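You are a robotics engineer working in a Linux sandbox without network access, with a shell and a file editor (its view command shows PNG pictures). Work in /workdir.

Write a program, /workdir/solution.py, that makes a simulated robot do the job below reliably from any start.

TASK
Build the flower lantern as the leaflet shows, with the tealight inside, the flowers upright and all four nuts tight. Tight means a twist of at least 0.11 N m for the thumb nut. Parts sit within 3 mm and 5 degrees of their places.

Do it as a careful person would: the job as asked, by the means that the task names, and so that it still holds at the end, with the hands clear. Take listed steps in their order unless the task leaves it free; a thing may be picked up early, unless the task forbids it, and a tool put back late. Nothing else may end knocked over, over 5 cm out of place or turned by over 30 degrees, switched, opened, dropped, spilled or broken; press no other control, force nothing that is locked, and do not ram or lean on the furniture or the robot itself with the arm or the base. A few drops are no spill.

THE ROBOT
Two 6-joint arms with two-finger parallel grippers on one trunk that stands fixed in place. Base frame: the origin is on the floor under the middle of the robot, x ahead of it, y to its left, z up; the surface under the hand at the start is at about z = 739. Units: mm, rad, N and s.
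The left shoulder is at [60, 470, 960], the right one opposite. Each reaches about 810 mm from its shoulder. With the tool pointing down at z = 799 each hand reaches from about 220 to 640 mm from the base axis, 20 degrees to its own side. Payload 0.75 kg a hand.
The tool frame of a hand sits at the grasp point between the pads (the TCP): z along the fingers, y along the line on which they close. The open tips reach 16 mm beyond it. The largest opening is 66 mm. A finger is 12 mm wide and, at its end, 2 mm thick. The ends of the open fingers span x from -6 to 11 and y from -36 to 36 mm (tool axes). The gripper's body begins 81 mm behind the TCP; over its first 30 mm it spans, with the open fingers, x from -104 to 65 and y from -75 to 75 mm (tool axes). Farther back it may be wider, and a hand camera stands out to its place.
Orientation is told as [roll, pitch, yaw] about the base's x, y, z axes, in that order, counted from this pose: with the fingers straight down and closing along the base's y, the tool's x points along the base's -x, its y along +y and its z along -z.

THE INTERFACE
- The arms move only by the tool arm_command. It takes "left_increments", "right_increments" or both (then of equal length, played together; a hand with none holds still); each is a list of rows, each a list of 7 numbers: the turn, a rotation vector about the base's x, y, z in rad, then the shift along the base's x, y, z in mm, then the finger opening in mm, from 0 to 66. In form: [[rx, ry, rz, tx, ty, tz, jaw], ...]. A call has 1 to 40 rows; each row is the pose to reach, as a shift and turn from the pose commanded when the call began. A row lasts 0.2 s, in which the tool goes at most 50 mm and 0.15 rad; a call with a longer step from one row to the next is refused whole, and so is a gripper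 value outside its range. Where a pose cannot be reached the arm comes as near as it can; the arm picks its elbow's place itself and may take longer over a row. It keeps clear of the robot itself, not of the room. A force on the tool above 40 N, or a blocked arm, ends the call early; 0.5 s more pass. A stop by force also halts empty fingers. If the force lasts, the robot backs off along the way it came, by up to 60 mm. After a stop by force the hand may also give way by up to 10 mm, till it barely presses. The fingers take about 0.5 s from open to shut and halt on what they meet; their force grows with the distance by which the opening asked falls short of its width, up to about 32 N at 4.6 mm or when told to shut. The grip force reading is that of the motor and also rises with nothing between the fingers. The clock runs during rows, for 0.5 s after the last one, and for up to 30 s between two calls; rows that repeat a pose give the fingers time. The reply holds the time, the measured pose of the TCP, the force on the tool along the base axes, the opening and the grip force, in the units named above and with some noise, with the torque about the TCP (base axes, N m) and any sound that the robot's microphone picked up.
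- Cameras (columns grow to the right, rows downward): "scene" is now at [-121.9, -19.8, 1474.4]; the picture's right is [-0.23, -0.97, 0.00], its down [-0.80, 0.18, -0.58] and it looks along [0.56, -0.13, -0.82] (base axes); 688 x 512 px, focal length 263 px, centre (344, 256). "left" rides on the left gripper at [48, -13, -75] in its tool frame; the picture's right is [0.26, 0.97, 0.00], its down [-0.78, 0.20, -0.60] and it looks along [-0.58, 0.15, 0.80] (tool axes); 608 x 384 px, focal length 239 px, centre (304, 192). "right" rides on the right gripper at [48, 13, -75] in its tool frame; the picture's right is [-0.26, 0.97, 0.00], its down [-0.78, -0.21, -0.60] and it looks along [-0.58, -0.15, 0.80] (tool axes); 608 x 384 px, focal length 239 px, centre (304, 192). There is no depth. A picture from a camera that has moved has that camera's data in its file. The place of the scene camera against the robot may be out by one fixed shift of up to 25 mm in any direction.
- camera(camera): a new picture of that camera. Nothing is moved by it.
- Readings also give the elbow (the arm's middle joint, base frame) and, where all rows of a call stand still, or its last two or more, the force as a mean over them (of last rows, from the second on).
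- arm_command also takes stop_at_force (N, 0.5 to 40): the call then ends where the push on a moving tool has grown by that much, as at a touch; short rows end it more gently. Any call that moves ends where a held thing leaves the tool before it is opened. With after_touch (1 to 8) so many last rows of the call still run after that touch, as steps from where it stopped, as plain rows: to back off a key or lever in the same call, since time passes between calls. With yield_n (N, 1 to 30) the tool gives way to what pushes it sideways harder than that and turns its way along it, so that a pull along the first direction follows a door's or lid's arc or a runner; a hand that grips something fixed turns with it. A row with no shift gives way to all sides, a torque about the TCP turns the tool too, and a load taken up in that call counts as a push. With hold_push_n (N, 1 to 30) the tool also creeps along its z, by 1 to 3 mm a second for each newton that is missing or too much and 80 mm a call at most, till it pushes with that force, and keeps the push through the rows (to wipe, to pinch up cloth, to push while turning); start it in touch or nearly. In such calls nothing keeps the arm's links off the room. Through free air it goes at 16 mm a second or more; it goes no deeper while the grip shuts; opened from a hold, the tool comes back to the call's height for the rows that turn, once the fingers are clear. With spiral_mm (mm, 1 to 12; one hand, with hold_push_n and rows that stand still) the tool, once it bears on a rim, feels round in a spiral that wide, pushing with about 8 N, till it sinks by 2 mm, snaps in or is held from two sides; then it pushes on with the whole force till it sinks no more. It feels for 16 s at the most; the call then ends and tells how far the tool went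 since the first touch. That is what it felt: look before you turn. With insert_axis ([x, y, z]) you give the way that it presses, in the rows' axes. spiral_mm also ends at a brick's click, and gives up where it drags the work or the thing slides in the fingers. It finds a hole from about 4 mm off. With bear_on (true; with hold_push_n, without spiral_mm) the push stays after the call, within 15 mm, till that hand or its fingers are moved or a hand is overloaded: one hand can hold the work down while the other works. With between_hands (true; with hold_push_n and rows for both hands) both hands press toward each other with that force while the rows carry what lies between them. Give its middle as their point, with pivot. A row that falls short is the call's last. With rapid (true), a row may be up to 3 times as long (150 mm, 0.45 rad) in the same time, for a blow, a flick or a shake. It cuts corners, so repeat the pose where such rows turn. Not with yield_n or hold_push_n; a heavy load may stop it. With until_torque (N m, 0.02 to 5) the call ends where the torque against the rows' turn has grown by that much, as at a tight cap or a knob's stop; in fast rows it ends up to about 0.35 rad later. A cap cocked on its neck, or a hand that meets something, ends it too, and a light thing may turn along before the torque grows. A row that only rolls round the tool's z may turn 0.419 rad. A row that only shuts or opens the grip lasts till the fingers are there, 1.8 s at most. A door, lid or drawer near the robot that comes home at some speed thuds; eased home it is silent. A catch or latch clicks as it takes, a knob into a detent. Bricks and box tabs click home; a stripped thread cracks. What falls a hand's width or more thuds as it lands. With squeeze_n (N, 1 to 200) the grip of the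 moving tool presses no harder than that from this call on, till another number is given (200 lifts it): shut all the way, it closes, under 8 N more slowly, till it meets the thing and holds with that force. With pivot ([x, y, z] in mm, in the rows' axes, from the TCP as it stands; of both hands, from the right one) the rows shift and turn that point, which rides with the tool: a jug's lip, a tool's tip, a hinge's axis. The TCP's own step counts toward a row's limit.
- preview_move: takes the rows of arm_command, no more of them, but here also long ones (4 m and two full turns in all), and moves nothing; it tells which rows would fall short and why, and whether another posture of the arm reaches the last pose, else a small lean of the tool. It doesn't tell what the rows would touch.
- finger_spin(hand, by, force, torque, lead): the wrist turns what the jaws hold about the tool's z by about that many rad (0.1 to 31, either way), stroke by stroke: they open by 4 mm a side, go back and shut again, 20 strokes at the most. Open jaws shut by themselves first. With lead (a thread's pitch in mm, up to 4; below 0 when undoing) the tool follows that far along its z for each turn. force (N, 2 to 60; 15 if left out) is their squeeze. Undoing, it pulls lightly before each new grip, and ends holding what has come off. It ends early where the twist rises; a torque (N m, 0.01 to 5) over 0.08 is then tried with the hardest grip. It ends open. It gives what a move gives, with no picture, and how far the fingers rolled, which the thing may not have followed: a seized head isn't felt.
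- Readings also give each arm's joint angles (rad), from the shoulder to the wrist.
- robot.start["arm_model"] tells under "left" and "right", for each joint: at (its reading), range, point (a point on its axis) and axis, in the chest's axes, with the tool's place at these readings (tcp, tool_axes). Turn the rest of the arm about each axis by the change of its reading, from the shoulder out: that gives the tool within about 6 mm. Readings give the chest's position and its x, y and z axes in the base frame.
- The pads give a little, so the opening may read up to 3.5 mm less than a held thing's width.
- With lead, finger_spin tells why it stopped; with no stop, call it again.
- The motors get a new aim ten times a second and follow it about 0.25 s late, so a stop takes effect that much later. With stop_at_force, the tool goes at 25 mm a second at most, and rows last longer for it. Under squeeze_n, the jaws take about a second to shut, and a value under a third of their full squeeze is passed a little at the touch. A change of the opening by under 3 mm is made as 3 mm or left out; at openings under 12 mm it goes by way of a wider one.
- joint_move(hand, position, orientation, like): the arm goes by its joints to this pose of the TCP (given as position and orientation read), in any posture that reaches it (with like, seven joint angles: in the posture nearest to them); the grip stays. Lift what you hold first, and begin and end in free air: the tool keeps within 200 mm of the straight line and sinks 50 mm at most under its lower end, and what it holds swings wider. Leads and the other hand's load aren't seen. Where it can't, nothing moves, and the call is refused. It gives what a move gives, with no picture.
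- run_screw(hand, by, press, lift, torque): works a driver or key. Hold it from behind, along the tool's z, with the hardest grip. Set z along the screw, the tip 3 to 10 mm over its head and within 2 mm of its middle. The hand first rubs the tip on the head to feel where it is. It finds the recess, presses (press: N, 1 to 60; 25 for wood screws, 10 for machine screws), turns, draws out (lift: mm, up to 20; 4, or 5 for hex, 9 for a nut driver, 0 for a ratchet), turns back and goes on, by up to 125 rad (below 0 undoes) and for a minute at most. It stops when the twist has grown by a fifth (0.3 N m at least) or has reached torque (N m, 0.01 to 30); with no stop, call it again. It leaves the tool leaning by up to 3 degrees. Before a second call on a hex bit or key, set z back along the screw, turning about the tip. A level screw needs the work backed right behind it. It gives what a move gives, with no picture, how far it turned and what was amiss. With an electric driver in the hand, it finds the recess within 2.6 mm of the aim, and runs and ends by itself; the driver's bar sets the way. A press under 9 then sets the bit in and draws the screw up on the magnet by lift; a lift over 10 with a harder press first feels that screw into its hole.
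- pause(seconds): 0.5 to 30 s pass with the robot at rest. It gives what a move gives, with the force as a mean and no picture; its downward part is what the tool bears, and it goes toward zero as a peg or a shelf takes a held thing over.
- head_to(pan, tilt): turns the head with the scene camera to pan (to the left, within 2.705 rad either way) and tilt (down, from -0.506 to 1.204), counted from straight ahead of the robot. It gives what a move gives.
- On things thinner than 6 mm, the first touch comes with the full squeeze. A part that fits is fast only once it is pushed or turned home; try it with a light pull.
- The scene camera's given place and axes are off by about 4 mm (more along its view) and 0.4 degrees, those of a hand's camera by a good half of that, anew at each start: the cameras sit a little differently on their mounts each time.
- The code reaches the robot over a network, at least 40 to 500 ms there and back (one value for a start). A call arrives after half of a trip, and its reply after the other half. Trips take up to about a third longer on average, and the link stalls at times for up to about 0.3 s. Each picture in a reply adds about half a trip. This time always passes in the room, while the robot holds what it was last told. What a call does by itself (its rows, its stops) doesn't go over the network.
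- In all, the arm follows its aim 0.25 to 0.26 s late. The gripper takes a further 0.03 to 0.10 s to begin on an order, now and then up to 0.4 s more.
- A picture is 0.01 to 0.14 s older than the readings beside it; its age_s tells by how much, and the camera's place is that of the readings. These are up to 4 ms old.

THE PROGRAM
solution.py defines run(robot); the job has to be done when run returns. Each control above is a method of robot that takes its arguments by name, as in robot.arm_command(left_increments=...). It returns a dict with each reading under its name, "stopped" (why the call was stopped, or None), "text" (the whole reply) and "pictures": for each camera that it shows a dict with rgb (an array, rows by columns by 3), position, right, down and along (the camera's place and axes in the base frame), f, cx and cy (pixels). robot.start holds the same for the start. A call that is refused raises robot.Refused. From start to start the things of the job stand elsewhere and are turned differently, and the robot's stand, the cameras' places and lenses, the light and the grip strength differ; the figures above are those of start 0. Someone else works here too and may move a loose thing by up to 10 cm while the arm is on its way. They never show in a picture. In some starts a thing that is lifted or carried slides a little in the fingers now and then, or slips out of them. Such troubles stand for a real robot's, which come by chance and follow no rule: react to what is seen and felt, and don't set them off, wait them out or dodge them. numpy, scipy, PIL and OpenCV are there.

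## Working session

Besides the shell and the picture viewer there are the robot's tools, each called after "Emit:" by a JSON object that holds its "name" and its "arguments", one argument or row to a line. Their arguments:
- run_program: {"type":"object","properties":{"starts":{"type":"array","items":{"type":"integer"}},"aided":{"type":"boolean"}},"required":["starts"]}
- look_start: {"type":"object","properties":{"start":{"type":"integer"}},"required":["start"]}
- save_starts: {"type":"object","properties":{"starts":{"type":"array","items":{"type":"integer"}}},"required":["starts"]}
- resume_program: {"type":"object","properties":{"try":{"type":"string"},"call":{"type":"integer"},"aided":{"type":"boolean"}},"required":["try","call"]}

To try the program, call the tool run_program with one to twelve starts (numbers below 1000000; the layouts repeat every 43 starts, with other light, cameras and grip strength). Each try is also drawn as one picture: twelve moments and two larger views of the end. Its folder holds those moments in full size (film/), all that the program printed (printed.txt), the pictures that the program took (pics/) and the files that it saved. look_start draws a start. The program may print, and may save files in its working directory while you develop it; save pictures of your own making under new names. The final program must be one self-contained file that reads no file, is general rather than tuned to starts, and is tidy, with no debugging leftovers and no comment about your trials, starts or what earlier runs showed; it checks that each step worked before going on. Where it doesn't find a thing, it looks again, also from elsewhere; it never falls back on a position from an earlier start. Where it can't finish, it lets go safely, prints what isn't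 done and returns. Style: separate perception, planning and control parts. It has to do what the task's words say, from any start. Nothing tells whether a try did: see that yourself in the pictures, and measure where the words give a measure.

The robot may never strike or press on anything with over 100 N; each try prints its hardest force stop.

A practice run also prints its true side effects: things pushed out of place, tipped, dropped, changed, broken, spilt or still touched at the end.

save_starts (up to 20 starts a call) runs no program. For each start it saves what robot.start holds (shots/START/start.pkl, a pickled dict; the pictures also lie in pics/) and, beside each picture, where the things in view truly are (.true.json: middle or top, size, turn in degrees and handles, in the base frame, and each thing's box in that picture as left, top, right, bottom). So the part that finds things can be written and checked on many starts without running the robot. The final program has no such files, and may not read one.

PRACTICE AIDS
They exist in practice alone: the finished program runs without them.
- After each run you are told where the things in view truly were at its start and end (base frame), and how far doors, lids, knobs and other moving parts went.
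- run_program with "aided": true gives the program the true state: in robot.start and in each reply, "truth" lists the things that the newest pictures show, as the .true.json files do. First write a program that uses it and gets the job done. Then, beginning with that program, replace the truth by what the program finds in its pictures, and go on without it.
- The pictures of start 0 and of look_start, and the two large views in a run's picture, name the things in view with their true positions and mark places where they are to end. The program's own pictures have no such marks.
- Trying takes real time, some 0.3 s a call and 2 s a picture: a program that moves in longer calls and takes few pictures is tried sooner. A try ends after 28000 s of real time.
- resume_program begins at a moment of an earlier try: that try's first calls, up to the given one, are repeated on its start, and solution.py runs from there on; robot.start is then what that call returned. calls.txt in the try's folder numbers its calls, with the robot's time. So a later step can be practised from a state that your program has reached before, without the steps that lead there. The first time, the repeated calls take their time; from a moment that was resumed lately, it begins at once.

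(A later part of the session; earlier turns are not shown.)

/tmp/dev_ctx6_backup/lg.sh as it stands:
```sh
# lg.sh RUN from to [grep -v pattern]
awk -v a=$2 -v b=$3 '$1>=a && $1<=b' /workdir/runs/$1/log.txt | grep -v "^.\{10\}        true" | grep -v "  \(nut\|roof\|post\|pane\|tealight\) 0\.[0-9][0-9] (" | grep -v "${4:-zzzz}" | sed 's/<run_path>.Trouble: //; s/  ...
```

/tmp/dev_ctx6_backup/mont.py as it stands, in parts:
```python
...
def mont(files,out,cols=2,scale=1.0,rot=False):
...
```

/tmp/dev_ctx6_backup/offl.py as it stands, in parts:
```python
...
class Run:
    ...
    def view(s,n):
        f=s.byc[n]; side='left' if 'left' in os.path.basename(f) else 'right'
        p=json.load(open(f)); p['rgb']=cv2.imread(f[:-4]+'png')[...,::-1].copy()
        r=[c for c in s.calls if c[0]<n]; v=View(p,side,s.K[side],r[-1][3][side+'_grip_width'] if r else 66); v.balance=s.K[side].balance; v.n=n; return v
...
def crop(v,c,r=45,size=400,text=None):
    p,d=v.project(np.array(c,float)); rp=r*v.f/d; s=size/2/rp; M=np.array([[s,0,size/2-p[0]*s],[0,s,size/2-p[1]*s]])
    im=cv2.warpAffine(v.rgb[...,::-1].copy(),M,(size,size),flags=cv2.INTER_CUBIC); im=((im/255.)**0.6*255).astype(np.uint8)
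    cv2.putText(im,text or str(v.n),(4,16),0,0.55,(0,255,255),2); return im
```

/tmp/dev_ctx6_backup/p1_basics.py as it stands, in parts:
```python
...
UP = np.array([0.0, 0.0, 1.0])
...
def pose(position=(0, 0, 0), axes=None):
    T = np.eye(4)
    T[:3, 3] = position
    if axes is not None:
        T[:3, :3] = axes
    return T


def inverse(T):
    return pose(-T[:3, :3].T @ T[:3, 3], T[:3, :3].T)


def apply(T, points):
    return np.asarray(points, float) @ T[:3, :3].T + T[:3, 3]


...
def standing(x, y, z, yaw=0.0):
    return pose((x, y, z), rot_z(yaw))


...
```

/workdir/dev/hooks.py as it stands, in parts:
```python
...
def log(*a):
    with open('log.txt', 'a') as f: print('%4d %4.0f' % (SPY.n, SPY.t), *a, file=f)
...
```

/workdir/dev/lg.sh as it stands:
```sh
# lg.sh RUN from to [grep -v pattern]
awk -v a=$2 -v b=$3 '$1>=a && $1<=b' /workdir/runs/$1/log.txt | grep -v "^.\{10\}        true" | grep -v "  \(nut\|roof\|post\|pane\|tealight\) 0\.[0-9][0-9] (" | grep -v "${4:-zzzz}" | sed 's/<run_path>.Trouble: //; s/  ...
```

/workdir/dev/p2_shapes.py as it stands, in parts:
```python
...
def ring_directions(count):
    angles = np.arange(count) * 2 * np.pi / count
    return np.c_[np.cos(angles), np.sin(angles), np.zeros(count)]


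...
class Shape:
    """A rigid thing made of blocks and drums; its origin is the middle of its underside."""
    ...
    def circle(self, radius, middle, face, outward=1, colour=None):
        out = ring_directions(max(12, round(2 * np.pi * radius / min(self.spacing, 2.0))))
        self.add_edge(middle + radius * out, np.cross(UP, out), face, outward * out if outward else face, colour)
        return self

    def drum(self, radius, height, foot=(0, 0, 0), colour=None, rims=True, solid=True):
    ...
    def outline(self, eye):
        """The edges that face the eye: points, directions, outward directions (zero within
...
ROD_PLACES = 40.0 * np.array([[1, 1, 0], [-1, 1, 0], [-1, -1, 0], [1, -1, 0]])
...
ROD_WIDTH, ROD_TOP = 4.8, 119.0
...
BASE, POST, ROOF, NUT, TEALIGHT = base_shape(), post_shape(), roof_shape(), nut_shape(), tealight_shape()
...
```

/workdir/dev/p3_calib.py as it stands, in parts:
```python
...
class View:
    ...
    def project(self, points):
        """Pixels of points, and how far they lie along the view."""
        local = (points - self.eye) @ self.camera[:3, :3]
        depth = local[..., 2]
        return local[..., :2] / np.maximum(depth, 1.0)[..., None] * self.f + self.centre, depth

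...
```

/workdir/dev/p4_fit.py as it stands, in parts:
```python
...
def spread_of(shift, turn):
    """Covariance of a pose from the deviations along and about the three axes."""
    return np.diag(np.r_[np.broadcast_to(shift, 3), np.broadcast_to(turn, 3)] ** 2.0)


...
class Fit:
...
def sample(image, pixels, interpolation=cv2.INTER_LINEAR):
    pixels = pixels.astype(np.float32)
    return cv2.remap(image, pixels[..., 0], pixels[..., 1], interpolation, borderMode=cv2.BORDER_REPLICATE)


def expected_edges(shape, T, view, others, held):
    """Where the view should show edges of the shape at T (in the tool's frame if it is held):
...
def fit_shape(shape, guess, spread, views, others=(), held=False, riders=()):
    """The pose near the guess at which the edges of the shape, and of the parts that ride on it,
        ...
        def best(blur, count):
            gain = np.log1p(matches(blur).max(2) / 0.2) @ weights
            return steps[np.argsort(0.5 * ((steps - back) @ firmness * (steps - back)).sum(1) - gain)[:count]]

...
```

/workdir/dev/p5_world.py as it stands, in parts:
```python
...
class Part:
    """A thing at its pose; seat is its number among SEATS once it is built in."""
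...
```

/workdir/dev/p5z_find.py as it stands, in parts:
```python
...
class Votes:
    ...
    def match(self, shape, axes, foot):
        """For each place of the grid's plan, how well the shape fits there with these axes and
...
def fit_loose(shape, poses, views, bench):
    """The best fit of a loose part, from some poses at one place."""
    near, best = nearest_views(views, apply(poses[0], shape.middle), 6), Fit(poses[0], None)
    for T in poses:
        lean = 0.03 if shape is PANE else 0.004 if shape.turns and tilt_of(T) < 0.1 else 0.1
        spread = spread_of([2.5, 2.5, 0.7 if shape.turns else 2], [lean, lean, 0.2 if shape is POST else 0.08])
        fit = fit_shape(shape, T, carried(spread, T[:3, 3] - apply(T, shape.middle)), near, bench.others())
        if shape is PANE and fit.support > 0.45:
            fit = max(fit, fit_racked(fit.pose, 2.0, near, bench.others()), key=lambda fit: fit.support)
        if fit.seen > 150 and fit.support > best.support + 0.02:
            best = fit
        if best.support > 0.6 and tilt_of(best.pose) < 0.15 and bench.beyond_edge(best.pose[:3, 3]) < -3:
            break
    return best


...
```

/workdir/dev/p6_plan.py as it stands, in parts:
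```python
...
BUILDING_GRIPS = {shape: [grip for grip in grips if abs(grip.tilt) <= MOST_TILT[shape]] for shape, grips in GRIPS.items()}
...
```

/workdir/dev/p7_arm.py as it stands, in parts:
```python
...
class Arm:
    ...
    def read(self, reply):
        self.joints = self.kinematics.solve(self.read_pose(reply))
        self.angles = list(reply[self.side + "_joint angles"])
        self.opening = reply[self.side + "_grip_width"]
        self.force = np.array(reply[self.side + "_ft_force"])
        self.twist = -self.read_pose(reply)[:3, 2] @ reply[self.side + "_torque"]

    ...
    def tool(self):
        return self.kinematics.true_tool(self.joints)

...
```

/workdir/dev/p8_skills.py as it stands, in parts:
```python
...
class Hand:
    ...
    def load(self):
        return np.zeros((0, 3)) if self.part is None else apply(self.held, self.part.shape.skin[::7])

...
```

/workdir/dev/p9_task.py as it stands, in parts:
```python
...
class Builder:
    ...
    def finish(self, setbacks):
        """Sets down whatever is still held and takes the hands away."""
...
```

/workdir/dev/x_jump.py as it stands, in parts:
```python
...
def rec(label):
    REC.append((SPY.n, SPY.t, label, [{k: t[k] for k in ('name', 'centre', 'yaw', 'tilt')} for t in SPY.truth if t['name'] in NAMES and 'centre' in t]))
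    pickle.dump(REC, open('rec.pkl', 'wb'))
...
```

```bash
cd /workdir; cat > dev/jump.py <<'EOF'
import pickle,glob,sys,numpy as np
for f in sorted(glob.glob('runs/%s_*/rec.pkl'%sys.argv[1])):
    R=pickle.load(open(f,'rb')); print(f.split('/')[1]); prev=None; line=''
    for n,t,label,T in R:
        b=[x for x in T if x['name']=='lantern base']; 
        if not b: continue
        b=b[0]; P=[x for x in T if x['name']=='grooved post']; N=[x for x in T if x['name']=='thumb nut' and x['centre'][2]>850]
        st={round(np.degrees(np.arctan2(p['centre'][1]-b['centre'][1],p['centre'][0]-b['centre'][0])-np.radians(b['yaw']))/90-0.5)%4:(p['yaw']-b['yaw'],p['centre'][2]-b['centre'][2]) for p in P}
        ch=''
        if prev:
            d=[abs((st[k][0]-prev[1][k][0]+45)%90-45) for k in st if k in prev[1]]; dz=[st[k][1]-prev[1][k][1] for k in st if k in prev[1]]
            db=np.hypot(*np.subtract(b['centre'],prev[0]['centre'])[:2])
            if max(d)>=2 or max(map(abs,dz))>=2: ch+=' JUMP%d/%d'%(max(d),max(dz,key=abs))
            if db>=2: ch+=' b%.0f'%db
            if b['tilt']>=2: ch+=' bt%d'%b['tilt']
        if N and N[0]['tilt']>=4: ch+=' nt%d'%N[0]['tilt']
        prev=b,st
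        if label[0]=='hover':
            if line: print(line)
            line='  %d %s %.1f m%.1f%s:'%(n,label[1],label[2],np.hypot(*label[5][:2]),ch)
        elif label[0] in('pressed','touch','open','follow','shut','rolled') or ch: line+=' %s(%.1f F%.0f z%s)%s'%(label[0][:3],label[1],label[2][2],int(N[0]['centre'][2])-870 if N else '',ch)
    print(line)
EOF
python3 dev/jump.py 034 | cut -c1-230
```

```text
034_start102
  206 plain 0.0 m0.4: pre(-1.8 F14 z3) rol(-1.9 F9 z2)
  215 plain 1.6 m1.2: pre(-1.3 F14 z3) rol(-1.5 F16 z2)
  225 slow 1.6 m2.1: pre(0.9 F16 z5) rol(-2.1 F6 z3) JUMP2/0
  234 drop 0.0 m0.4: tou(0.1 F4 z3) JUMP2/0 ope(-0.0 F-0 z3) fol(-7.1 F-1 z3) shu(-7.2 F1 z3) pre(-7.2 F1 z3) rol(-7.4 F8 z3)
  247 step 1.0 m1.2: pre(-6.6 F-0 z5) rol(-6.8 F0 z5)
  262 plain 0.9 m1.3: pre(-7.0 F2 z5) rol(-8.5 F0 z3) JUMP2/-1
  274 drop 1.0 m1.6: tou(-2.1 F2 z10) ope(-3.3 F2 z3) b2 fol(-3.8 F-1 z3) shu(-3.9 F1 z3) pre(-3.9 F7 z3) rol(-4.1 F6 z3)
  290 tilt 0.0 m0.7 JUMP1/-2 b2: pre(-1.0 F4 z3) JUMP1/2 rol(-1.0 F2 z3)
  302 plain 0.0 m0.7: pre(-1.0 F17 z3) rol(-1.0 F11 z3)
  311 plain 1.6 m1.2: pre(-1.3 F15 z3) rol(-1.3 F9 z3)
  320 slow 1.6 m2.0: pre(-1.9 F10 z3) JUMP2/0 b3 rol(-2.1 F12 z3)
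  330 drop 0.0 m0.7: tou(0.5 F6 z3) ope(-2.1 F2 z3) fol(-3.6 F-2 z3) shu(-3.6 F1 z3) pre(-3.8 F14 z3) rol(-3.8 F11 z3)
  343 step 1.0 m0.7: ste(-1.8 F12 z3) b2 pre(-1.6 F14 z3) rol(-1.9 F8 z3)
  357 plain 0.9 m1.2: pre(-0.5 F14 z3) JUMP2/0 rol(-0.4 F11 z3)
  366 drop 1.0 m0.6: tou(1.5 F-0 z5) ope(1.6 F-0 z3) fol(-1.9 F3 z3) shu(-2.1 F4 z3) pre(-2.1 F7 z3) rol(-2.2 F4 z3)
  379 tilt 0.0 m0.6 nt4: pre(-1.2 F16 z3) rol(-1.2 F15 z3)
  388 plain 0.0 m0.3: pre(-0.4 F16 z3) rol(-0.6 F10 z3)
  397 plain 1.6 m2.2: pre(1.5 F16 z5) rol(1.4 F13 z5)
  409 slow 1.6 m2.4 b4: pre(-1.9 F2 z3) b3 rol(-1.9 F-0 z3)
  418 drop 0.0 m0.3: tou(-1.2 F2 z3) ope(-1.5 F1 z3) fol(-3.5 F-0 z3) shu(-3.7 F7 z3) pre(-3.8 F1 z3) rol(-3.8 F0 z3)
  434 step 1.0 m0.4: pre(-1.2 F14 z3) rol(-1.3 F13 z3)
  449 plain 0.9 m1.3: pre(-1.3 F12 z3) JUMP2/0 rol(-1.4 F8 z3)
  458 drop 1.0 m0.8: tou(-0.0 F12 z3) ope(-0.1 F1 z3) fol(-3.4 F-1 z3) shu(-3.8 F1 z3) b9 pre(-4.7 F13 z3) rol(-6.4 F7 z3) JUMP3/0 unr(-6.8 F2 z3) JUMP4/-1 b51 lif(-4.5 F-8 z5) b3
034_start132
  217 plain 0.9 m1.3: pre(-0.5 F10 z3) JUMP2/0 b2 rol(-0.9 F12 z3)
  226 drop 1.0 m0.4: tou(-0.5 F-1 z3) ope(-0.6 F-0 z3) fol(-3.2 F2 z3) shu(-3.5 F6 z3) pre(-3.6 F12 z3) rol(-3.5 F6 z3)
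  239 tilt 0.0 m0.6: pre(-1.2 F16 z3) rol(-1.5 F8 z3)
  248 plain 0.0 m0.1: pre(-0.9 F15 z3) rol(-0.9 F11 z3)
  257 plain 1.6 m1.8: pre(1.4 F7 z5) rol(-1.2 F6 z3) JUMP3/1
  267 slow 1.6 m1.7: pre(-1.5 F15 z3) rol(-1.5 F6 z3) unr(-0.3 F1 z4) b3
  279 drop 0.0 m0.5: tou(-0.7 F6 z3) ope(-0.7 F0 z3) fol(-4.8 F-0 z3) shu(-6.1 F10 z3) pre(-6.2 F1 z3) rol(-5.8 F-2 z3) unr(-3.6 F-2 z5) b2
  293 step 1.0 m0.5: pre(-0.7 F9 z3) rol(-0.7 F13 z3)
  308 plain 0.9 m0.3: pre(-0.6 F16 z3) rol(-0.7 F12 z3)
  320 drop 1.0 m2.1 JUMP3/-2 b2: tou(-0.8 F1 z3) JUMP1/2 ope(-0.8 F1 z3) fol(-8.4 F-0 z3) shu(-8.6 F10 z3) JUMP3/-1 pre(-6.5 F-3 z5) b4 rol(-7.0 F-3 z5) JUMP6/-1 b5 unr(-4.6 F0 z3) JUMP3/2 b9
034_start145
  227 drop 1.0 m0.4: tou(-0.5 F-0 z4) b3 ope(-0.2 F-1 z3) fol(-4.3 F2 z3) shu(-4.8 F0 z3) pre(-4.9 F14 z3) rol(-5.2 F8 z3)
  242 tilt 0.0 m0.5: pre(-0.8 F8 z3) b2 rol(-1.1 F9 z3)
  254 plain 0.0 m1.6: pre(-0.3 F3 z3) JUMP2/0 b2 rol(-0.1 F0 z3)
  266 plain 1.6 m2.3: pre(-2.0 F3 z3) JUMP44/5 rol(-2.1 F6 z3)
  275 slow 1.6 m1.5: pre(-1.2 F14 z3) JUMP13/0 rol(-1.4 F13 z3)
  287 drop 0.0 m0.6: tou(-0.4 F-0 z3) ope(-0.5 F0 z3) fol(-3.3 F2 z3) shu(-3.8 F2 z3) pre(-3.8 F14 z3) rol(-4.1 F13 z2)
  301 step 1.0 m0.8: ste(-0.5 F-1 z3) JUMP3/0 pre(-0.8 F14 z3) rol(-0.7 F7 z3)
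  318 plain 0.9 m0.5 JUMP2/0: pre(1.5 F14 z5) rol(1.5 F8 z5) unr(0.7 F-0 z5) JUMP2/0
  328 drop 1.0 m1.4: tou(-0.6 F4 z3) JUMP6/0 ope(-0.8 F-0 z3) fol(-3.6 F-0 z3) shu(-3.6 F6 z3) pre(-3.8 F14 z3) rol(-3.7 F5 z3) JUMP2/0 unr(-3.5 F1 z3) JUMP3/-1 b2
034_start16
  312 plain 1.6 m1.6: pre(-0.5 F16 z3) JUMP30/5 b2 rol(-0.7 F13 z3)
  324 slow 1.6 m1.9: pre(-1.9 F12 z3) JUMP23/6 rol(-2.1 F14 z3)
  333 drop 0.0 m0.3: tou(-1.2 F8 z3) ope(-1.1 F-1 z3) fol(-2.8 F1 z3) shu(-3.0 F7 z3) pre(-3.3 F15 z3) rol(-3.4 F12 z3)
  346 step 1.0 m1.1: pre(-1.7 F7 z3) rol(-1.6 F14 z3)
  360 plain 0.9 m0.9: pre(-1.9 F16 z3) JUMP21/-6 b3 rol(-2.0 F10 z3)
  369 drop 1.0 m1.4: tou(-0.5 F-0 z5) JUMP1/3 ope(-0.6 F-1 z3) JUMP1/-3 fol(-2.9 F1 z3) shu(-3.1 F1 z3) pre(-3.2 F7 z3) rol(-3.4 F10 z3)
  385 tilt 0.0 m0.4: pre(-2.3 F14 z3) rol(-2.6 F14 z3)
  394 plain 0.0 m0.4: pre(-2.2 F14 z3) rol(-2.3 F10 z3)
  404 plain 1.6 m1.6: pre(-2.7 F9 z3) JUMP5/0 b3 rol(-2.8 F10 z3)
  413 slow 1.6 m1.0: pre(-1.7 F15 z3) JUMP7/0 rol(-1.7 F7 z3)
  423 drop 0.0 m0.6: tou(-1.8 F1 z3) JUMP2/0 b2 ope(-1.7 F-1 z3) fol(-2.6 F3 z3) shu(-3.7 F11 z3) pre(-3.7 F12 z3) rol(-3.6 F7 z3)
  437 step 1.0 m1.1: ste(-1.1 F2 z4) JUMP7/-1 pre(-2.8 F14 z3) rol(-2.7 F8 z3)
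  451 plain 0.9 m1.4: pre(-1.0 F16 z3) JUMP18/-5 b2 rol(-1.1 F14 z3) JUMP2/0
  463 drop 1.0 m1.4: tou(-1.4 F8 z3) ope(-1.3 F1 z3) fol(-2.4 F2 z3) shu(-1.2 F12 z3) JUMP2/0 pre(-1.1 F4 z3) rol(-1.3 F2 z3)
  479 tilt 0.0 m0.6: pre(-2.5 F6 z3) rol(-2.7 F8 z3) unr(-2.5 F4 z3) JUMP7/0
  488 plain 0.0 m0.2: pre(-1.2 F14 z3) rol(-1.4 F15 z3) JUMP2/0
  497 plain 1.6 m1.7: pre(-1.0 F15 z3) rol(-1.2 F11 z3)
  509 slow 1.6 m1.3: pre(-2.3 F15 z3) rol(-2.3 F14 z3) JUMP2/0
  521 drop 0.0 m0.6: tou(0.1 F0 z5) ope(0.2 F-1 z3) fol(-2.1 F3 z3) shu(-2.2 F12 z3) JUMP2/0 pre(-2.2 F14 z3) rol(-2.1 F7 z3) unr(-1.8 F-1 z3) JUMP2/0
  534 step 1.0 m0.5: ste(-1.9 F8 z3) JUMP2/0 pre(-2.0 F9 z3) rol(-1.8 F12 z3) JUMP3/-1
  548 plain 0.9 m0.9: pre(-2.5 F13 z3) JUMP2/0 rol(-2.5 F12 z3)
  560 drop 1.0 m1.0 b2: tou(-0.2 F-3 z3) ope(-0.0 F-1 z3) fol(-1.9 F2 z3) shu(-1.2 F8 z3) pre(-1.4 F15 z3) rol(-1.4 F8 z3) JUMP2/1 unr(-0.9 F0 z3) JUMP4/0
  576 tilt 0.0 m0.7: pre(-0.6 F16 z3) JUMP2/0 rol(-0.7 F14 z3) unr(-0.4 F-2 z3) JUMP9/0
  586 plain 0.0 m0.5: pre(-1.3 F17 z3) JUMP3/-1 b2 rol(-1.2 F15 z3) JUMP2/0 unr(-0.8 F-1 z3) JUMP18/-5
  598 plain 1.6 m0.8: pre(-2.1 F11 z3) rol(-2.5 F14 z3)
  607 slow 1.6 m1.6: pre(-1.4 F8 z3) b2 rol(-1.7 F9 z3)
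  616 drop 0.0 m0.3: tou(-0.7 F2 z3) ope(-1.5 F2 z3) fol(-2.6 F2 z3) shu(-2.9 F5 z3) pre(-2.9 F9 z3) rol(-3.2 F10 z3)
034_start3
  220 plain 1.6 m2.5: pre(-2.2 F14 z3) rol(-2.6 F5 z3)
  229 slow 1.6 m1.3: pre(-3.9 F7 z3) b2 rol(-4.2 F7 z3)
  240 drop 0.0 m0.4: tou(-0.7 F-1 z5) ope(-0.6 F1 z3) fol(-3.3 F-0 z3) shu(-3.3 F-1 z3) pre(-3.2 F6 z3) rol(-3.6 F3 z3)
  253 step 1.0 m0.8: pre(-2.4 F10 z3) rol(-2.7 F13 z3)
  268 plain 0.9 m0.6: pre(-1.7 F4 z3) rol(-1.5 F-2 z3)
  280 drop 1.0 m0.9: tou(-0.4 F-0 z4) ope(-0.4 F2 z3) fol(-3.6 F-0 z3) shu(-3.2 F1 z3) pre(-3.4 F2 z3) rol(-3.2 F0 z3)
  296 tilt 0.0 m0.8: pre(-1.9 F12 z3) rol(-2.4 F7 z3)
  306 plain 0.0 m0.4: pre(-5.6 F6 z5) JUMP2/0 b5 nt6 rol(-8.6 F5 z4) nt15 unr(-8.7 F0 z4) nt15 lif(-2.2 F-4 z11) nt15
034_start46
  200 drop 1.0 m1.6: tou(-1.3 F3 z3) JUMP27/5 b4 ope(-1.6 F2 z3) fol(-3.0 F2 z3) shu(-3.4 F12 z3) pre(-3.4 F12 z3) rol(-3.6 F5 z3) unr(-3.6 F0 z3) JUMP2/0 b2
  218 plain 0.0 m0.4: pre(-3.4 F2 z5) rol(-3.3 F0 z5)
  228 plain 1.6 m1.6: pre(-5.5 F-1 z4) JUMP5/-1 rol(-6.1 F-2 z3) unr(-4.0 F-0 z5) b2
  240 slow 1.6 m1.7: pre(-6.8 F4 z5) rol(-6.6 F8 z5)
  249 drop 0.0 m0.7: tou(1.5 F3 z13) ope(0.4 F3 z3) JUMP2/0 fol(-2.1 F2 z3) shu(-2.7 F7 z3) b2 pre(-2.8 F14 z3) rol(-2.9 F7 z3)
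  262 step 1.0 m0.9: ste(-1.0 F2 z3) JUMP36/-1 b3 pre(-2.1 F15 z3) rol(-2.0 F9 z3)
  277 plain 0.9 m0.6: pre(-0.9 F14 z3) JUMP2/-1 rol(-1.0 F8 z3) unr(-1.1 F1 z3) JUMP13/-5
  289 drop 1.0 m1.2 JUMP3/0: tou(-1.4 F1 z3) JUMP2/0 ope(-1.5 F1 z3) fol(-4.4 F0 z3) shu(-3.9 F0 z3) pre(-4.2 F13 z3) rol(-4.5 F8 z3)
  305 tilt 0.0 m1.4: pre(-5.2 F3 z5) rol(-7.0 F-3 z4) JUMP1/-2 unr(-5.8 F-2 z5) JUMP1/2 b2
  317 plain 0.0 m1.3 nt4: pre(-6.5 F1 z9) nt4 rol(-7.0 F-1 z8) nt4 unr(-7.0 F-0 z8) nt4 lif(-1.1 F-4 z14) nt4
  328 plain 1.6 m1.2 nt4: pre(-7.3 F0 z9) nt4 rol(-8.7 F-0 z8) nt4 unr(-7.6 F-1 z9) nt4 lif(0.8 F-4 z17) nt4
  338 slow 1.6 m1.8 nt4: pre(-9.3 F2 z7) nt4 rol(-10.7 F3 z5) nt4 unr(-10.5 F0 z5) nt4 lif(-0.6 F-3 z15) nt4
  348 drop 0.0 m0.3 nt4: tou(-3.1 F-0 z13) nt4 ope(-4.4 F2 z3) fol(-5.2 F1 z3) shu(-5.1 F1 z3) pre(-5.0 F11 z3) rol(-5.5 F11 z3)
  361 step 1.0 m1.6:
034_start59
  249 step 1.0 m2.0: pre(0.9 F12 z5) nt7 rol(-1.6 F11 z4) nt13 unr(-1.3 F-0 z5) nt14 lif(7.7 F-4 z14) nt14
  266 plain 0.9 m1.4 nt14: pre(-3.9 F7 z4) nt13 rol(-6.4 F1 z7) JUMP22/5 b9 bt2 unr(-6.9 F0 z3) JUMP2/-2 b4
034_start89
  416 drop 0.0 m0.2: tou(-0.3 F13 z2) JUMP2/0 ope(-0.2 F-0 z2) fol(-2.1 F-0 z2) shu(-2.1 F-0 z2) pre(-2.2 F13 z2) rol(-2.5 F13 z2)
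  432 step 1.0 m1.8: pre(-2.0 F18 z2) rol(-2.2 F14 z2)
  449 plain 0.9 m1.6: pre(-1.4 F16 z2) rol(-1.4 F13 z2)
  460 drop 1.0 m1.1: tou(-1.8 F5 z2) JUMP3/0 ope(-1.7 F-1 z2) fol(-4.5 F-1 z2) shu(-4.4 F0 z2) pre(-4.4 F13 z2) rol(-4.7 F13 z2) lif(3.0 F-5 z10) b2
  473 tilt 0.0 m0.6: pre(-0.8 F18 z2) JUMP2/0 rol(-1.6 F18 z2)
  482 plain 0.0 m0.7: pre(-0.5 F18 z2) rol(-0.8 F15 z2) unr(-1.0 F6 z2) b2
  494 plain 1.6 m2.5: pre(-0.7 F14 z4) nt15 rol(-1.5 F12 z3) nt19 unr(-1.0 F-0 z4) b5 nt21 lif(8.1 F-4 z13) nt21
  506 slow 1.6 m0.6 nt21: pre(-1.0 F9 z1) nt44 rol(-1.2 F12 z1) JUMP1/-2 b3 bt2 nt45 unr(-1.7 F2 z0) JUMP1/2 b2 nt46 lif(3.5 F-4 z6) nt47
  517 drop 0.0 m0.3 nt46: tou(-1.7 F1 z8) nt46 ope(-3.0 F1 z) fol(-3.1 F0 z) shu(-3.1 F0 z) b3 pre(-6.0 F5 z) rol(-7.2 F3 z) JUMP0/2 b3 bt3 unr(-7.5 F-1 z) JUMP0/3 b7
```

```bash
cd /workdir
cat dev/offl.py; W=150 bash dev/lg.sh 033_start72 534 537; ls runs/033_start72/pics | head -3; ls runs/033_start72/state | tr '\n' ' '
```

```text
# offline access to a dev run: state, views
exec(open('/workdir/dev/lib.py').read())
import json,re
SHAPES={s.name:s for s in (BASE,POST,ROOF,NUT,TEALIGHT,PANE,RACK,BOARD)}
class Run:
    def __init__(s,run):
        s.dir='/workdir/runs/'+run; s.calls=pickle.load(open(s.dir+'/calls.pkl','rb')); s.states=sorted(int(f[:4]) for f in os.listdir(s.dir+'/state'))
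        S=s.state(s.states[0]); s.K={}
        for k,a in S['arms'].items(): K=s.K[k]=Kinematics((60,470*SIDES[k],960),a['mount']); K.errors,K.stand=a['errors'],a['stand']; K.balance=a['balance']
        s.pics={int(os.path.basename(f).split('_')[0]):f for f in glob.glob(s.dir+'/pics/*.json') if 'true' not in f and 'scene' not in f}
        s.cams=[int(l.split()[0]) for l in open(s.dir+'/calls.txt') if l.split()[-1]=='camera']
        s.pics=sorted((json.load(open(f)).get('time_s',int(os.path.basename(f).split('_')[0])),os.path.getmtime(f),f) for f in glob.glob(s.dir+'/pics/*.json') if 'true' not in f and not os.path.basename(f).startswith('000_'))
        s.cams=s.cams[len(s.cams)-len(s.pics):]; s.byc=dict(zip(s.cams,[p[2] for p in s.pics]))
    def state(s,n): return pickle.load(open(s.dir+'/state/%04d.pkl'%max(k for k in s.states if k<=n),'rb'))
    def bench(s,n):
        S=s.state(n); b=Bench(); b.board=S['board']
        def P(d): p=Part(SHAPES[d['shape']],d['pose']); vars(p).update(d,shape=p.shape); return p
        b.parts=[P(d) for d in S['parts']]; b.base=b.parts[0]; b.racks=[P(d) for d in S['racks']]; return b
    def view(s,n):
        f=s.byc[n]; side='left' if 'left' in os.path.basename(f) else 'right'
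        p=json.load(open(f)); p['rgb']=cv2.imread(f[:-4]+'png')[...,::-1].copy()
        r=[c for c in s.calls if c[0]<n]; v=View(p,side,s.K[side],r[-1][3][side+'_grip_width'] if r else 66); v.balance=s.K[side].balance; v.n=n; return v
    def views(s,a,b): return [s.view(n) for n in s.cams if a<=n<=b]
def crop(v,c,r=45,size=400,text=None):
    p,d=v.project(np.array(c,float)); rp=r*v.f/d; s=size/2/rp; M=np.array([[s,0,size/2-p[0]*s],[0,s,size/2-p[1]*s]])
    im=cv2.warpAffine(v.rgb[...,::-1].copy(),M,(size,size),flags=cv2.INTER_CUBIC); im=((im/255.)**0.6*255).astype(np.uint8)
    cv2.putText(im,text or str(v.n),(4,16),0,0.55,(0,255,255),2); return im
 534 956 held [-0 -0 0 -0.1 0.5 -0.8] 0.57 174
 536 964 held [0 0 -0.4 0 0.6 -0.8] 0.90 171
 536 964 lantern (405.9 -141.6 750.6 yaw 11.7 tilt 0.3) [-1.3 -1.1 -0.6 -5.9 3.5 5.5] 0.82 922
000_left.json
000_left.png
000_right.json
0062.pkl 0082.pkl 0100.pkl 0127.pkl 0150.pkl 0189.pkl 0217.pkl 0247.pkl 0281.pkl 0299.pkl 0316.pkl 0333.pkl 0361.pkl 0392.pkl 0421.pkl 0448.pkl 0475.pkl 0498.pkl 0520.pkl 
```

```bash
cd /workdir; cat > dev/rod1.py <<'EOF'
exec(open('/workdir/dev/offl.py').read())
def cases(run):
    L=open('/workdir/runs/%s/log.txt'%run).read().split('\n'); out=[]
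    for i,l in enumerate(L):
        m=re.match(r'\s*(\d+)\s+\d+ BUILD nut.* seat (\d)',l)
        if m:
            lan=[]
            for l2 in L[i+1:]:
                q=re.match(r'\s*(\d+)\s+\d+\s+lantern \((\S+) (\S+) (\S+) yaw (\S+)',l2)
                if q: lan.append((int(q[1]),standing(float(q[2]),float(q[3]),float(q[4]),np.radians(float(q[5])))))
                if 'on rod' in l2 or 'BUILD' in l2: break
            if len(lan)>=2: out.append((int(m[1]),int(m[2]),lan))
    return out
if __name__=='__main__':
  ims=[]
  for run in ('033_start72','033_start63','033_start45'):
    R=Run(run)
    for n,seat,lan in cases(run)[:2 if run!='033_start72' else 1]:
        for c,T in (lan[0],lan[-1]):
            v=R.view(c); tip=apply(T,ROD_PLACES[seat]+UP*ROD_TOP); im=crop(v,tip,22,300,run[-2:]+' %d'%c)
            p,d=v.project(tip); s=150/(22*v.f/d)
            for q in v.project(tip+2.4*ring_directions(16))[0]: cv2.circle(im,tuple(np.int32((q-p)*s+150)),1,(0,255,0),-1)
            ims.append(im)
  mont(ims,'/tmp/m.png',5)
EOF
python3 dev/rod1.py
```

```text
(no output)
```

View /tmp/m.png

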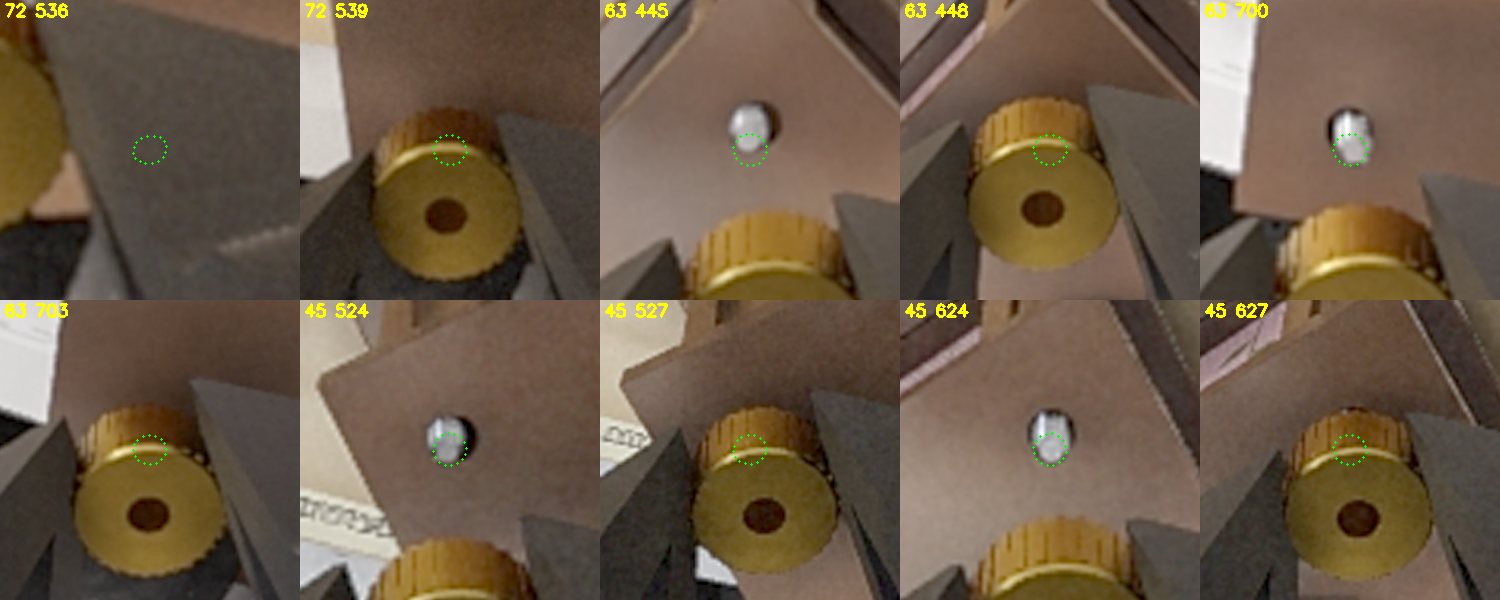

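```bash
cd /workdir; cat > dev/rod2.py <<'EOF'
__name__='x'; exec(open('/workdir/dev/rod1.py').read())
log=lambda *a:None
TIP=Shape("rod","white",0.8,0).drum(ROD_WIDTH/2,5,rims=False).circle(ROD_WIDTH/2-0.1,UP*4.7,UP).finish()
ims=[]
for run in sorted(os.path.basename(f) for f in glob.glob('/workdir/runs/033_*')):
    if not os.path.exists('/workdir/runs/%s/state'%run): continue
    C=cases(run)
    if not C: continue
    R=Run(run)
    for n,seat,lan in C:
        c,T=lan[0]; v=R.view(c); tip=apply(T,ROD_PLACES[seat]+UP*ROD_TOP); g=pose(tip-5*UP)
        nut=Part(NUT,v.tool@BUILDING_GRIPS[NUT][0].held)
        f=fit_shape(TIP,g,spread_of([1.3,1.3,0.05],1e-4),[v],[nut])
        if f.seen<10: continue
        print(run[-3:],c,(f.pose-g)[:2,3].round(1),'%.2f %d'%(f.support,f.seen),'dist %.0f'%np.linalg.norm(v.eye-tip),end=' | ')
        im=crop(v,tip+2*-UP,9,150,'%s %.2f'%(run[-2:],f.support)); p,d=v.project(tip+2*-UP); s=75/(9*v.f/d)
        for q in expected_edges(TIP,f.pose,v,[nut],False)[0]: cv2.circle(im,tuple(np.int32((q-p)*s+75)),1,(0,255,0),-1)
        ims.append(im)
mont(ims,'/tmp/m.png',9)
EOF
python3 dev/rod2.py; grep -n "white" dev/p3_calib.py
```

```text
69:        white = above(-np.hypot(warm, yellow), -0.2, 0.1) * above(bright, 70, 40)
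70:        amid_white = cv2.morphologyEx(white, cv2.MORPH_CLOSE, cv2.getStructuringElement(cv2.MORPH_ELLIPSE, (17, 17)))
75:                white,
77:                above(yellow, 0.35, 0.2) * above(warm, 0.2, 0.1) * amid_white,Traceback (most recent call last):
  File "/workdir/dev/rod2.py", line 19, in <module>
    mont(ims,'/tmp/m.png',9)
    ~~~~^^^^^^^^^^^^^^^^^^^^
  File "/workdir/dev/mont.py", line 10, in mont
    h=max(i.shape[0] for i in ims); w=max(i.shape[1] for i in ims)
ValueError: max() iterable argument is empty
```

View /tmp/m.png

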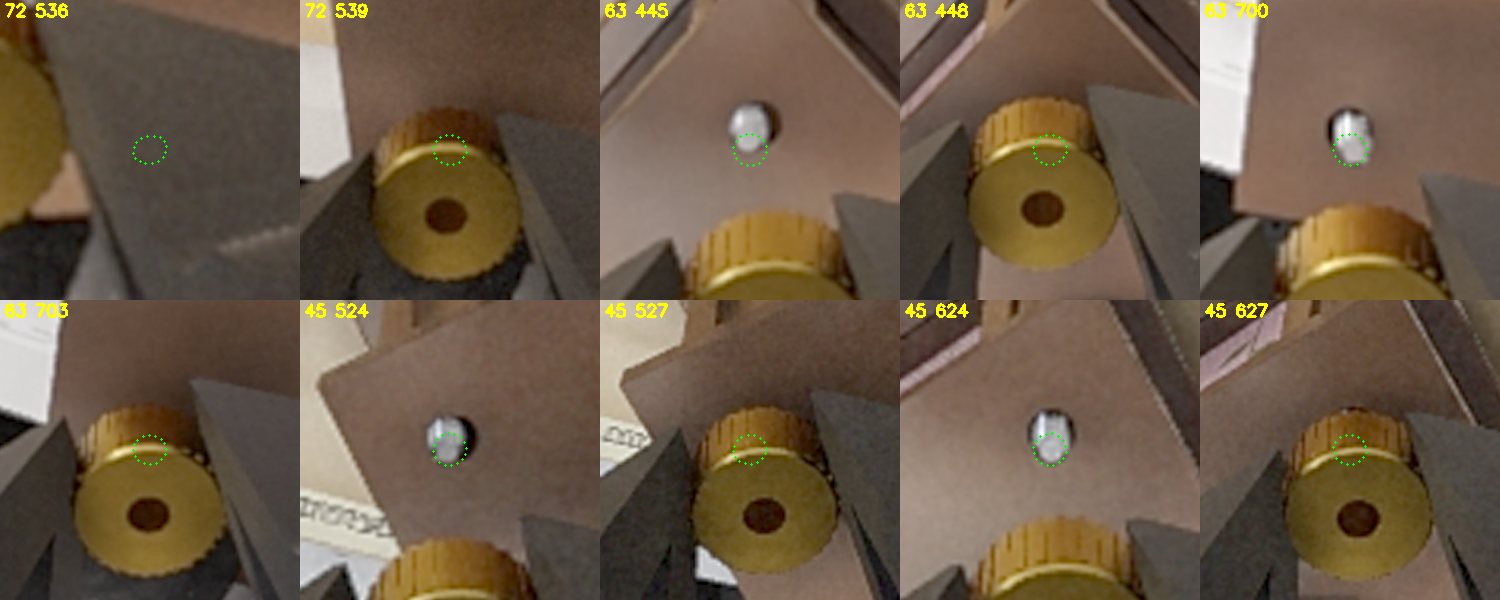

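```bash
cd /workdir; for r in 55 58 83; do echo == $r; grep -n -B9 TROUBLE runs/034_start$r/log.txt | grep -v "sites\|at grip\|width" | cut -d- -f2- | cut -c1-150; done
```

```text
== 55
 182  281    locate nut (340.2 -258.7 760.1 yaw -72.7 tilt 89.7) [-0.   0.1 -1.3 32.   9.8 17.5] 0.84 277
 182  281         true [340.0, -266.0, 759.0] -165.0 90 mine-true [1.9 1.8 1.1]
 187  286    gripped [-0.  -0.6 -0.2 -3.5 -3.9 -9.7] 0.82 170
 189  288    held [-0.3  0.2  0.9  3.8 -2.3 15.2] 0.75 176
 189  288         true [342.0, -265.0, 783.0] -165.0 90 mine-true [1.5 3.  1.3]
 189  288    reversal -0.71
 190  290       STOP stopped in row 5 (right hand): the held thing left the tool; the commanded pose is now the measured one
140: 191  291 TROUBLE <run_path>.Trouble: the right arm was stopped: stopped in row 5 (right hand): the held thing left the tool; the commanded pose i
-
 251  371    nut 0.00 (363.3 -263.6 758.3 yaw 0.0 tilt 5.2) 0.62 848
 251  371    nut 0.00 (366.9 -273.4 755.6 yaw 6.3 tilt 88.8) 0.27 678
 251  371    nut 0.00 (363.3 -263.6 758.3 yaw 0.0 tilt 5.2) 0.62 848
 251  371    nut 0.00 (366.9 -273.4 755.6 yaw 6.3 tilt 88.8) 0.27 678
 252  371 NUTS [-1] [([360.0, -263.0, 759.0], 90)]
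 252  371 SHIFT nut (363.5 -263.2 752.6 yaw 0.0 tilt 5.2) -> (341.8 -268.2 753.3 yaw 0.4 tilt 0.0) right -5 4.3
 254  387    locate nut (361.9 -258.9 752.1 yaw 0.0 tilt 0.0) [ -1.6   4.2  -0.5 -83.8  33.8  -0. ] 0.49 302
 254  387         true [360.0, -263.0, 759.0] -159.0 90 mine-true [ 1.9  4.1 -1.1]
165: 254  387 TROUBLE <run_path>.Trouble: the nut is not where it was ['flips', 'shift', 'take', 'grasp', 'locate']
-
 331  501    locate nut (340.2 -269.1 763.7 yaw -140.9 tilt 177.1) [ -2.1  -0.8  -0.5 -42.  -29.1  -0.5] 0.63 307
 331  501         true [338.0, -271.0, 759.0] -64.0 90 mine-true [ 2.3  1.6 -1. ]
 332  501 NUTS [-1] [([338.0, -271.0, 759.0], 90)]
 332  501 SHIFT nut (340.2 -269.1 763.7 yaw -140.9 tilt 177.1) -> (341.8 -268.2 753.3 yaw 0.4 tilt 0.0) right 150 33.7
 334  509    locate nut (337.6 -270.3 763.2 yaw -150.5 tilt 176.8) [-2.6 -1.2 -0.5 -6.   1.5 -0.6] 0.54 302
 334  509         true [338.0, -271.0, 759.0] -64.0 90 mine-true [-0.3  0.4 -1.6]
204: 338  513 TROUBLE <run_path>.Trouble: the grip missed the nut ['flips', 'shift', 'take', 'grasp', 'shut_on']
== 58
 148  230         true [240.0, 231.0, 786.0] 7.0 179 mine-true [ 4.1 -0.4 -2.9]
 150  233    put -2.8 [-0.3 -0.4  6.2]
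 154  237    locate nut (242.6 230.9 760.1 yaw 104.1 tilt 177.4) [ -1.    0.5  -0.7 -27.9  36.9  -0.2] 0.76 313
 154  237         true [239.0, 230.0, 756.0] 7.0 180 mine-true [ 3.4  0.7 -1.6]
 155  237 NUTS [1] [([239.0, 230.0, 756.0], 180)]
 155  237 SHIFT nut (242.6 230.9 760.1 yaw 104.1 tilt 177.4) -> (243.6 230.2 749.9 yaw 0.2 tilt 0.0) left 140 37.4
 157  249    locate nut (244.2 231.3 760.1 yaw 125.3 tilt 177.8) [  1.6   0.4  -0.1  -0.9 -10.7   0.8] 0.02 311
 157  249         true [292.0, 167.0, 756.0] -14.0 180 mine-true [-47.9  64.1  -1.7]
128: 157  249 TROUBLE <run_path>.Trouble: the nut is not where it was ['flips', 'shift', 'take', 'grasp', 'locate']
== 83
 320  525         true [290.0, -270.0, 785.0] 7.0 1 mine-true [-2.1 -3.   1.3]
 322  529    put -0.5 [-1.3 -3.3 15.6]
 326  533    locate nut (288.0 -272.8 763.3 yaw -117.3 tilt 178.3) [ 0.1  0.9  0.3 14.7 26.4 -1.1] 0.87 317
 326  533         true [290.0, -270.0, 756.0] -2.0 0 mine-true [-2.2 -2.7  1.6]
 327  533 NUTS [-1] []
 327  533 SHIFT nut (288.0 -272.8 763.3 yaw -117.3 tilt 178.3) -> (287.1 -273.3 752.1 yaw -1.0 tilt 0.0) right 150 33.7
 329  543    locate nut (287.3 -271.7 763.3 yaw -116.4 tilt 178.1) [-0.6  1.  -0.   0.8  1.9  0. ] 0.02 316
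 329  543         true [373.0, -268.0, 756.0] -2.0 0 mine-true [-85.8  -3.6   1.5]
248: 329  543 TROUBLE <run_path>.Trouble: the nut is not where it was ['flips', 'shift', 'take', 'grasp', 'locate']
```

```bash
cd /workdir; python3 - <<'EOF'
from dev.sub import sub
sub('p5z_find.py','''        if best.support > 0.6 and tilt_of''','''        if best.support > (0.75 if shape is NUT else 0.6) and tilt_of''')
EOF
cat > /tmp/d3.py <<'EOF'
__name__='x'; exec(open('/workdir/dev/rod1.py').read())
print(cases('033_start45')[0][:2])
TIP=Shape("rod","white",0.8,0).drum(ROD_WIDTH/2,5,rims=False).circle(ROD_WIDTH/2-0.1,UP*4.7,UP).finish()
print(len(TIP.edges))
R=Run('033_start45'); n,seat,lan=cases('033_start45')[0]; c,T=lan[0]; v=R.view(c); tip=apply(T,ROD_PLACES[seat]+UP*ROD_TOP); g=pose(tip-5*UP)
print(len(TIP.outline(apply(inverse(g),v.eye))[0]), len(expected_edges(TIP,g,v,[],False)[0]), sample(v.free,v.project(tip[None])[0][None],cv2.INTER_NEAREST))
EOF
python3 /tmp/d3.py; sed -n 35,100p dev/p3_calib.py
```

```text
(512, 1)
0
12 12 [[1]]

    def project(self, points):
        """Pixels of points, and how far they lie along the view."""
        local = (points - self.eye) @ self.camera[:3, :3]
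        depth = local[..., 2]
        return local[..., :2] / np.maximum(depth, 1.0)[..., None] * self.f + self.centre, depth

    def shows(self, point):
        pixel, depth = self.project(point)
        return depth > 40 and sample(self.free, pixel[None, None], cv2.INTER_NEAREST)[0, 0] > 0

    def rays(self, pixels):
        flat = (np.asarray(pixels, float) - self.centre) / self.f
        return unit(np.concatenate([flat, np.ones(flat.shape[:-1] + (1,))], -1) @ self.camera[:3, :3].T)

    def uncovered(self, *loads, margin=5):
        """The pixels that the hand's own fingers and loads, points in its frame, leave free."""
        mask = np.ones(self.rgb.shape[:2], np.uint8)
        for points in (finger_corners(self.opening, -1), finger_corners(self.opening, 1), *loads):
            pixels, depth = self.project(apply(self.tool, points))
            cv2.fillConvexPoly(mask, cv2.convexHull(pixels[depth > 8].round().astype(np.int32)), 0)
        return cv2.erode(mask, np.ones((2 * margin + 1,) * 2), borderValue=0)

    def tints(self):
        """Logarithms of red over green and of green over blue, and the brightness."""
        r, g, b = (cv2.GaussianBlur(self.rgb, (0, 0), 0.6).astype(np.float32) * self.balance + 4).transpose(2, 0, 1)
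        return np.log(r / g), np.log(g / b), (r + g + b) / 3

    def colours(self):
        """How well each pixel fits each of COLOURS, from 0 to 255."""
        warm, yellow, bright = self.tints()
        red = warm - 0.55 * yellow
        above = lambda value, level, soft: np.clip(0.5 + (value - level) / soft, 0, 1)
        white = above(-np.hypot(warm, yellow), -0.2, 0.1) * above(bright, 70, 40)
        amid_white = cv2.morphologyEx(white, cv2.MORPH_CLOSE, cv2.getStructuringElement(cv2.MORPH_ELLIPSE, (17, 17)))
        maps = (above(red, 0.10, 0.08) * above(yellow, 0.03, 0.08) * above(-bright, -175, 30),
                np.maximum(above(red, 0.09, 0.08), above(-yellow, -0.2, 0.1) * above(bright, 190, 30)),
                above(red, 0.10, 0.08),
                np.maximum(above(yellow, 0.80, 0.20), above(yellow, 0.24, 0.10) * above(bright, 212, 20)) * above(-red, 0.04, 0.10),
                white,
                above(-abs(red), -0.09, 0.06) * above(-abs(yellow - 0.47), -0.24, 0.08) * above(bright, 60, 20),
                above(yellow, 0.35, 0.2) * above(warm, 0.2, 0.1) * amid_white,
                np.ones_like(red))
        return (255 * np.array(maps)).astype(np.uint8)

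    def free(self):
        return self.uncovered()


def feature_tracks(views, masks):
    """Points of the room that several views show: lists of (view's index, pixel)."""
    sift = cv2.SIFT_create(1500, contrastThreshold=0.012, enable_precise_upscale=True)
    pixels, descriptors = [], []
    for view, mask in zip(views, masks):
        keys, d = sift.detectAndCompute(cv2.cvtColor(view.rgb, cv2.COLOR_RGB2GRAY), mask.astype(np.uint8))
        pixels.append(np.array([k.pt for k in keys]).reshape(-1, 2))
        descriptors.append(None if len(keys) < 10 else np.sqrt(d / d.sum(1, keepdims=True)))
    parent = {}

    def root(a):
        while parent.setdefault(a, a) != a:
            a = parent[a]
        return a
```

```bash
cd /workdir; sed -i 's/^TIP=.*/TIP=Shape("rod","white",0.6,0).drum(2.3,5,rims=False).circle(2.3,UP*5,UP).finish()/' dev/rod2.py; rm /tmp/m.png; python3 dev/rod2.py
```

```text
109 413 [ 1.3 -0.1] 0.94 29 dist 148 | 109 631 [0.3 0.1] 0.95 29 dist 148 | t45 524 [0.4 0.7] 0.94 29 dist 148 | t45 624 [ 0.8 -0.2] 0.96 29 dist 150 | t45 811 [ 0.7 -0. ] 0.95 29 dist 148 | t46 378 [1.  0.2] 0.95 37 dist 138 | t46 493 [ 0.7 -0.6] 0.95 30 dist 145 | t46 782 [0.5 0.5] 0.97 30 dist 145 | t50 470 [1.1 0. ] 0.96 30 dist 143 | t50 695 [ 1.  -0.1] 0.99 30 dist 145 | t50 809 [1.  0.2] 0.85 29 dist 149 | t54 623 [0.3 0.8] 0.61 29 dist 151 | t54 714 [-0.2  0.8] 0.53 29 dist 151 | t54 802 [2.3 0.1] 0.94 29 dist 152 | t54 879 [ 1.7 -0.4] 0.92 28 dist 156 | t63 445 [2.2 0.3] 0.93 30 dist 147 | t63 700 [ 0.7 -0.4] 0.93 30 dist 146 | t63 904 [1.8 0.1] 0.94 29 dist 148 | t63 1012 [ 0.7 -0. ] 0.94 29 dist 149 | t67 509 [0.5 1.4] 0.93 29 dist 147 | t67 610 [1.6 0.1] 0.97 29 dist 149 | 
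```

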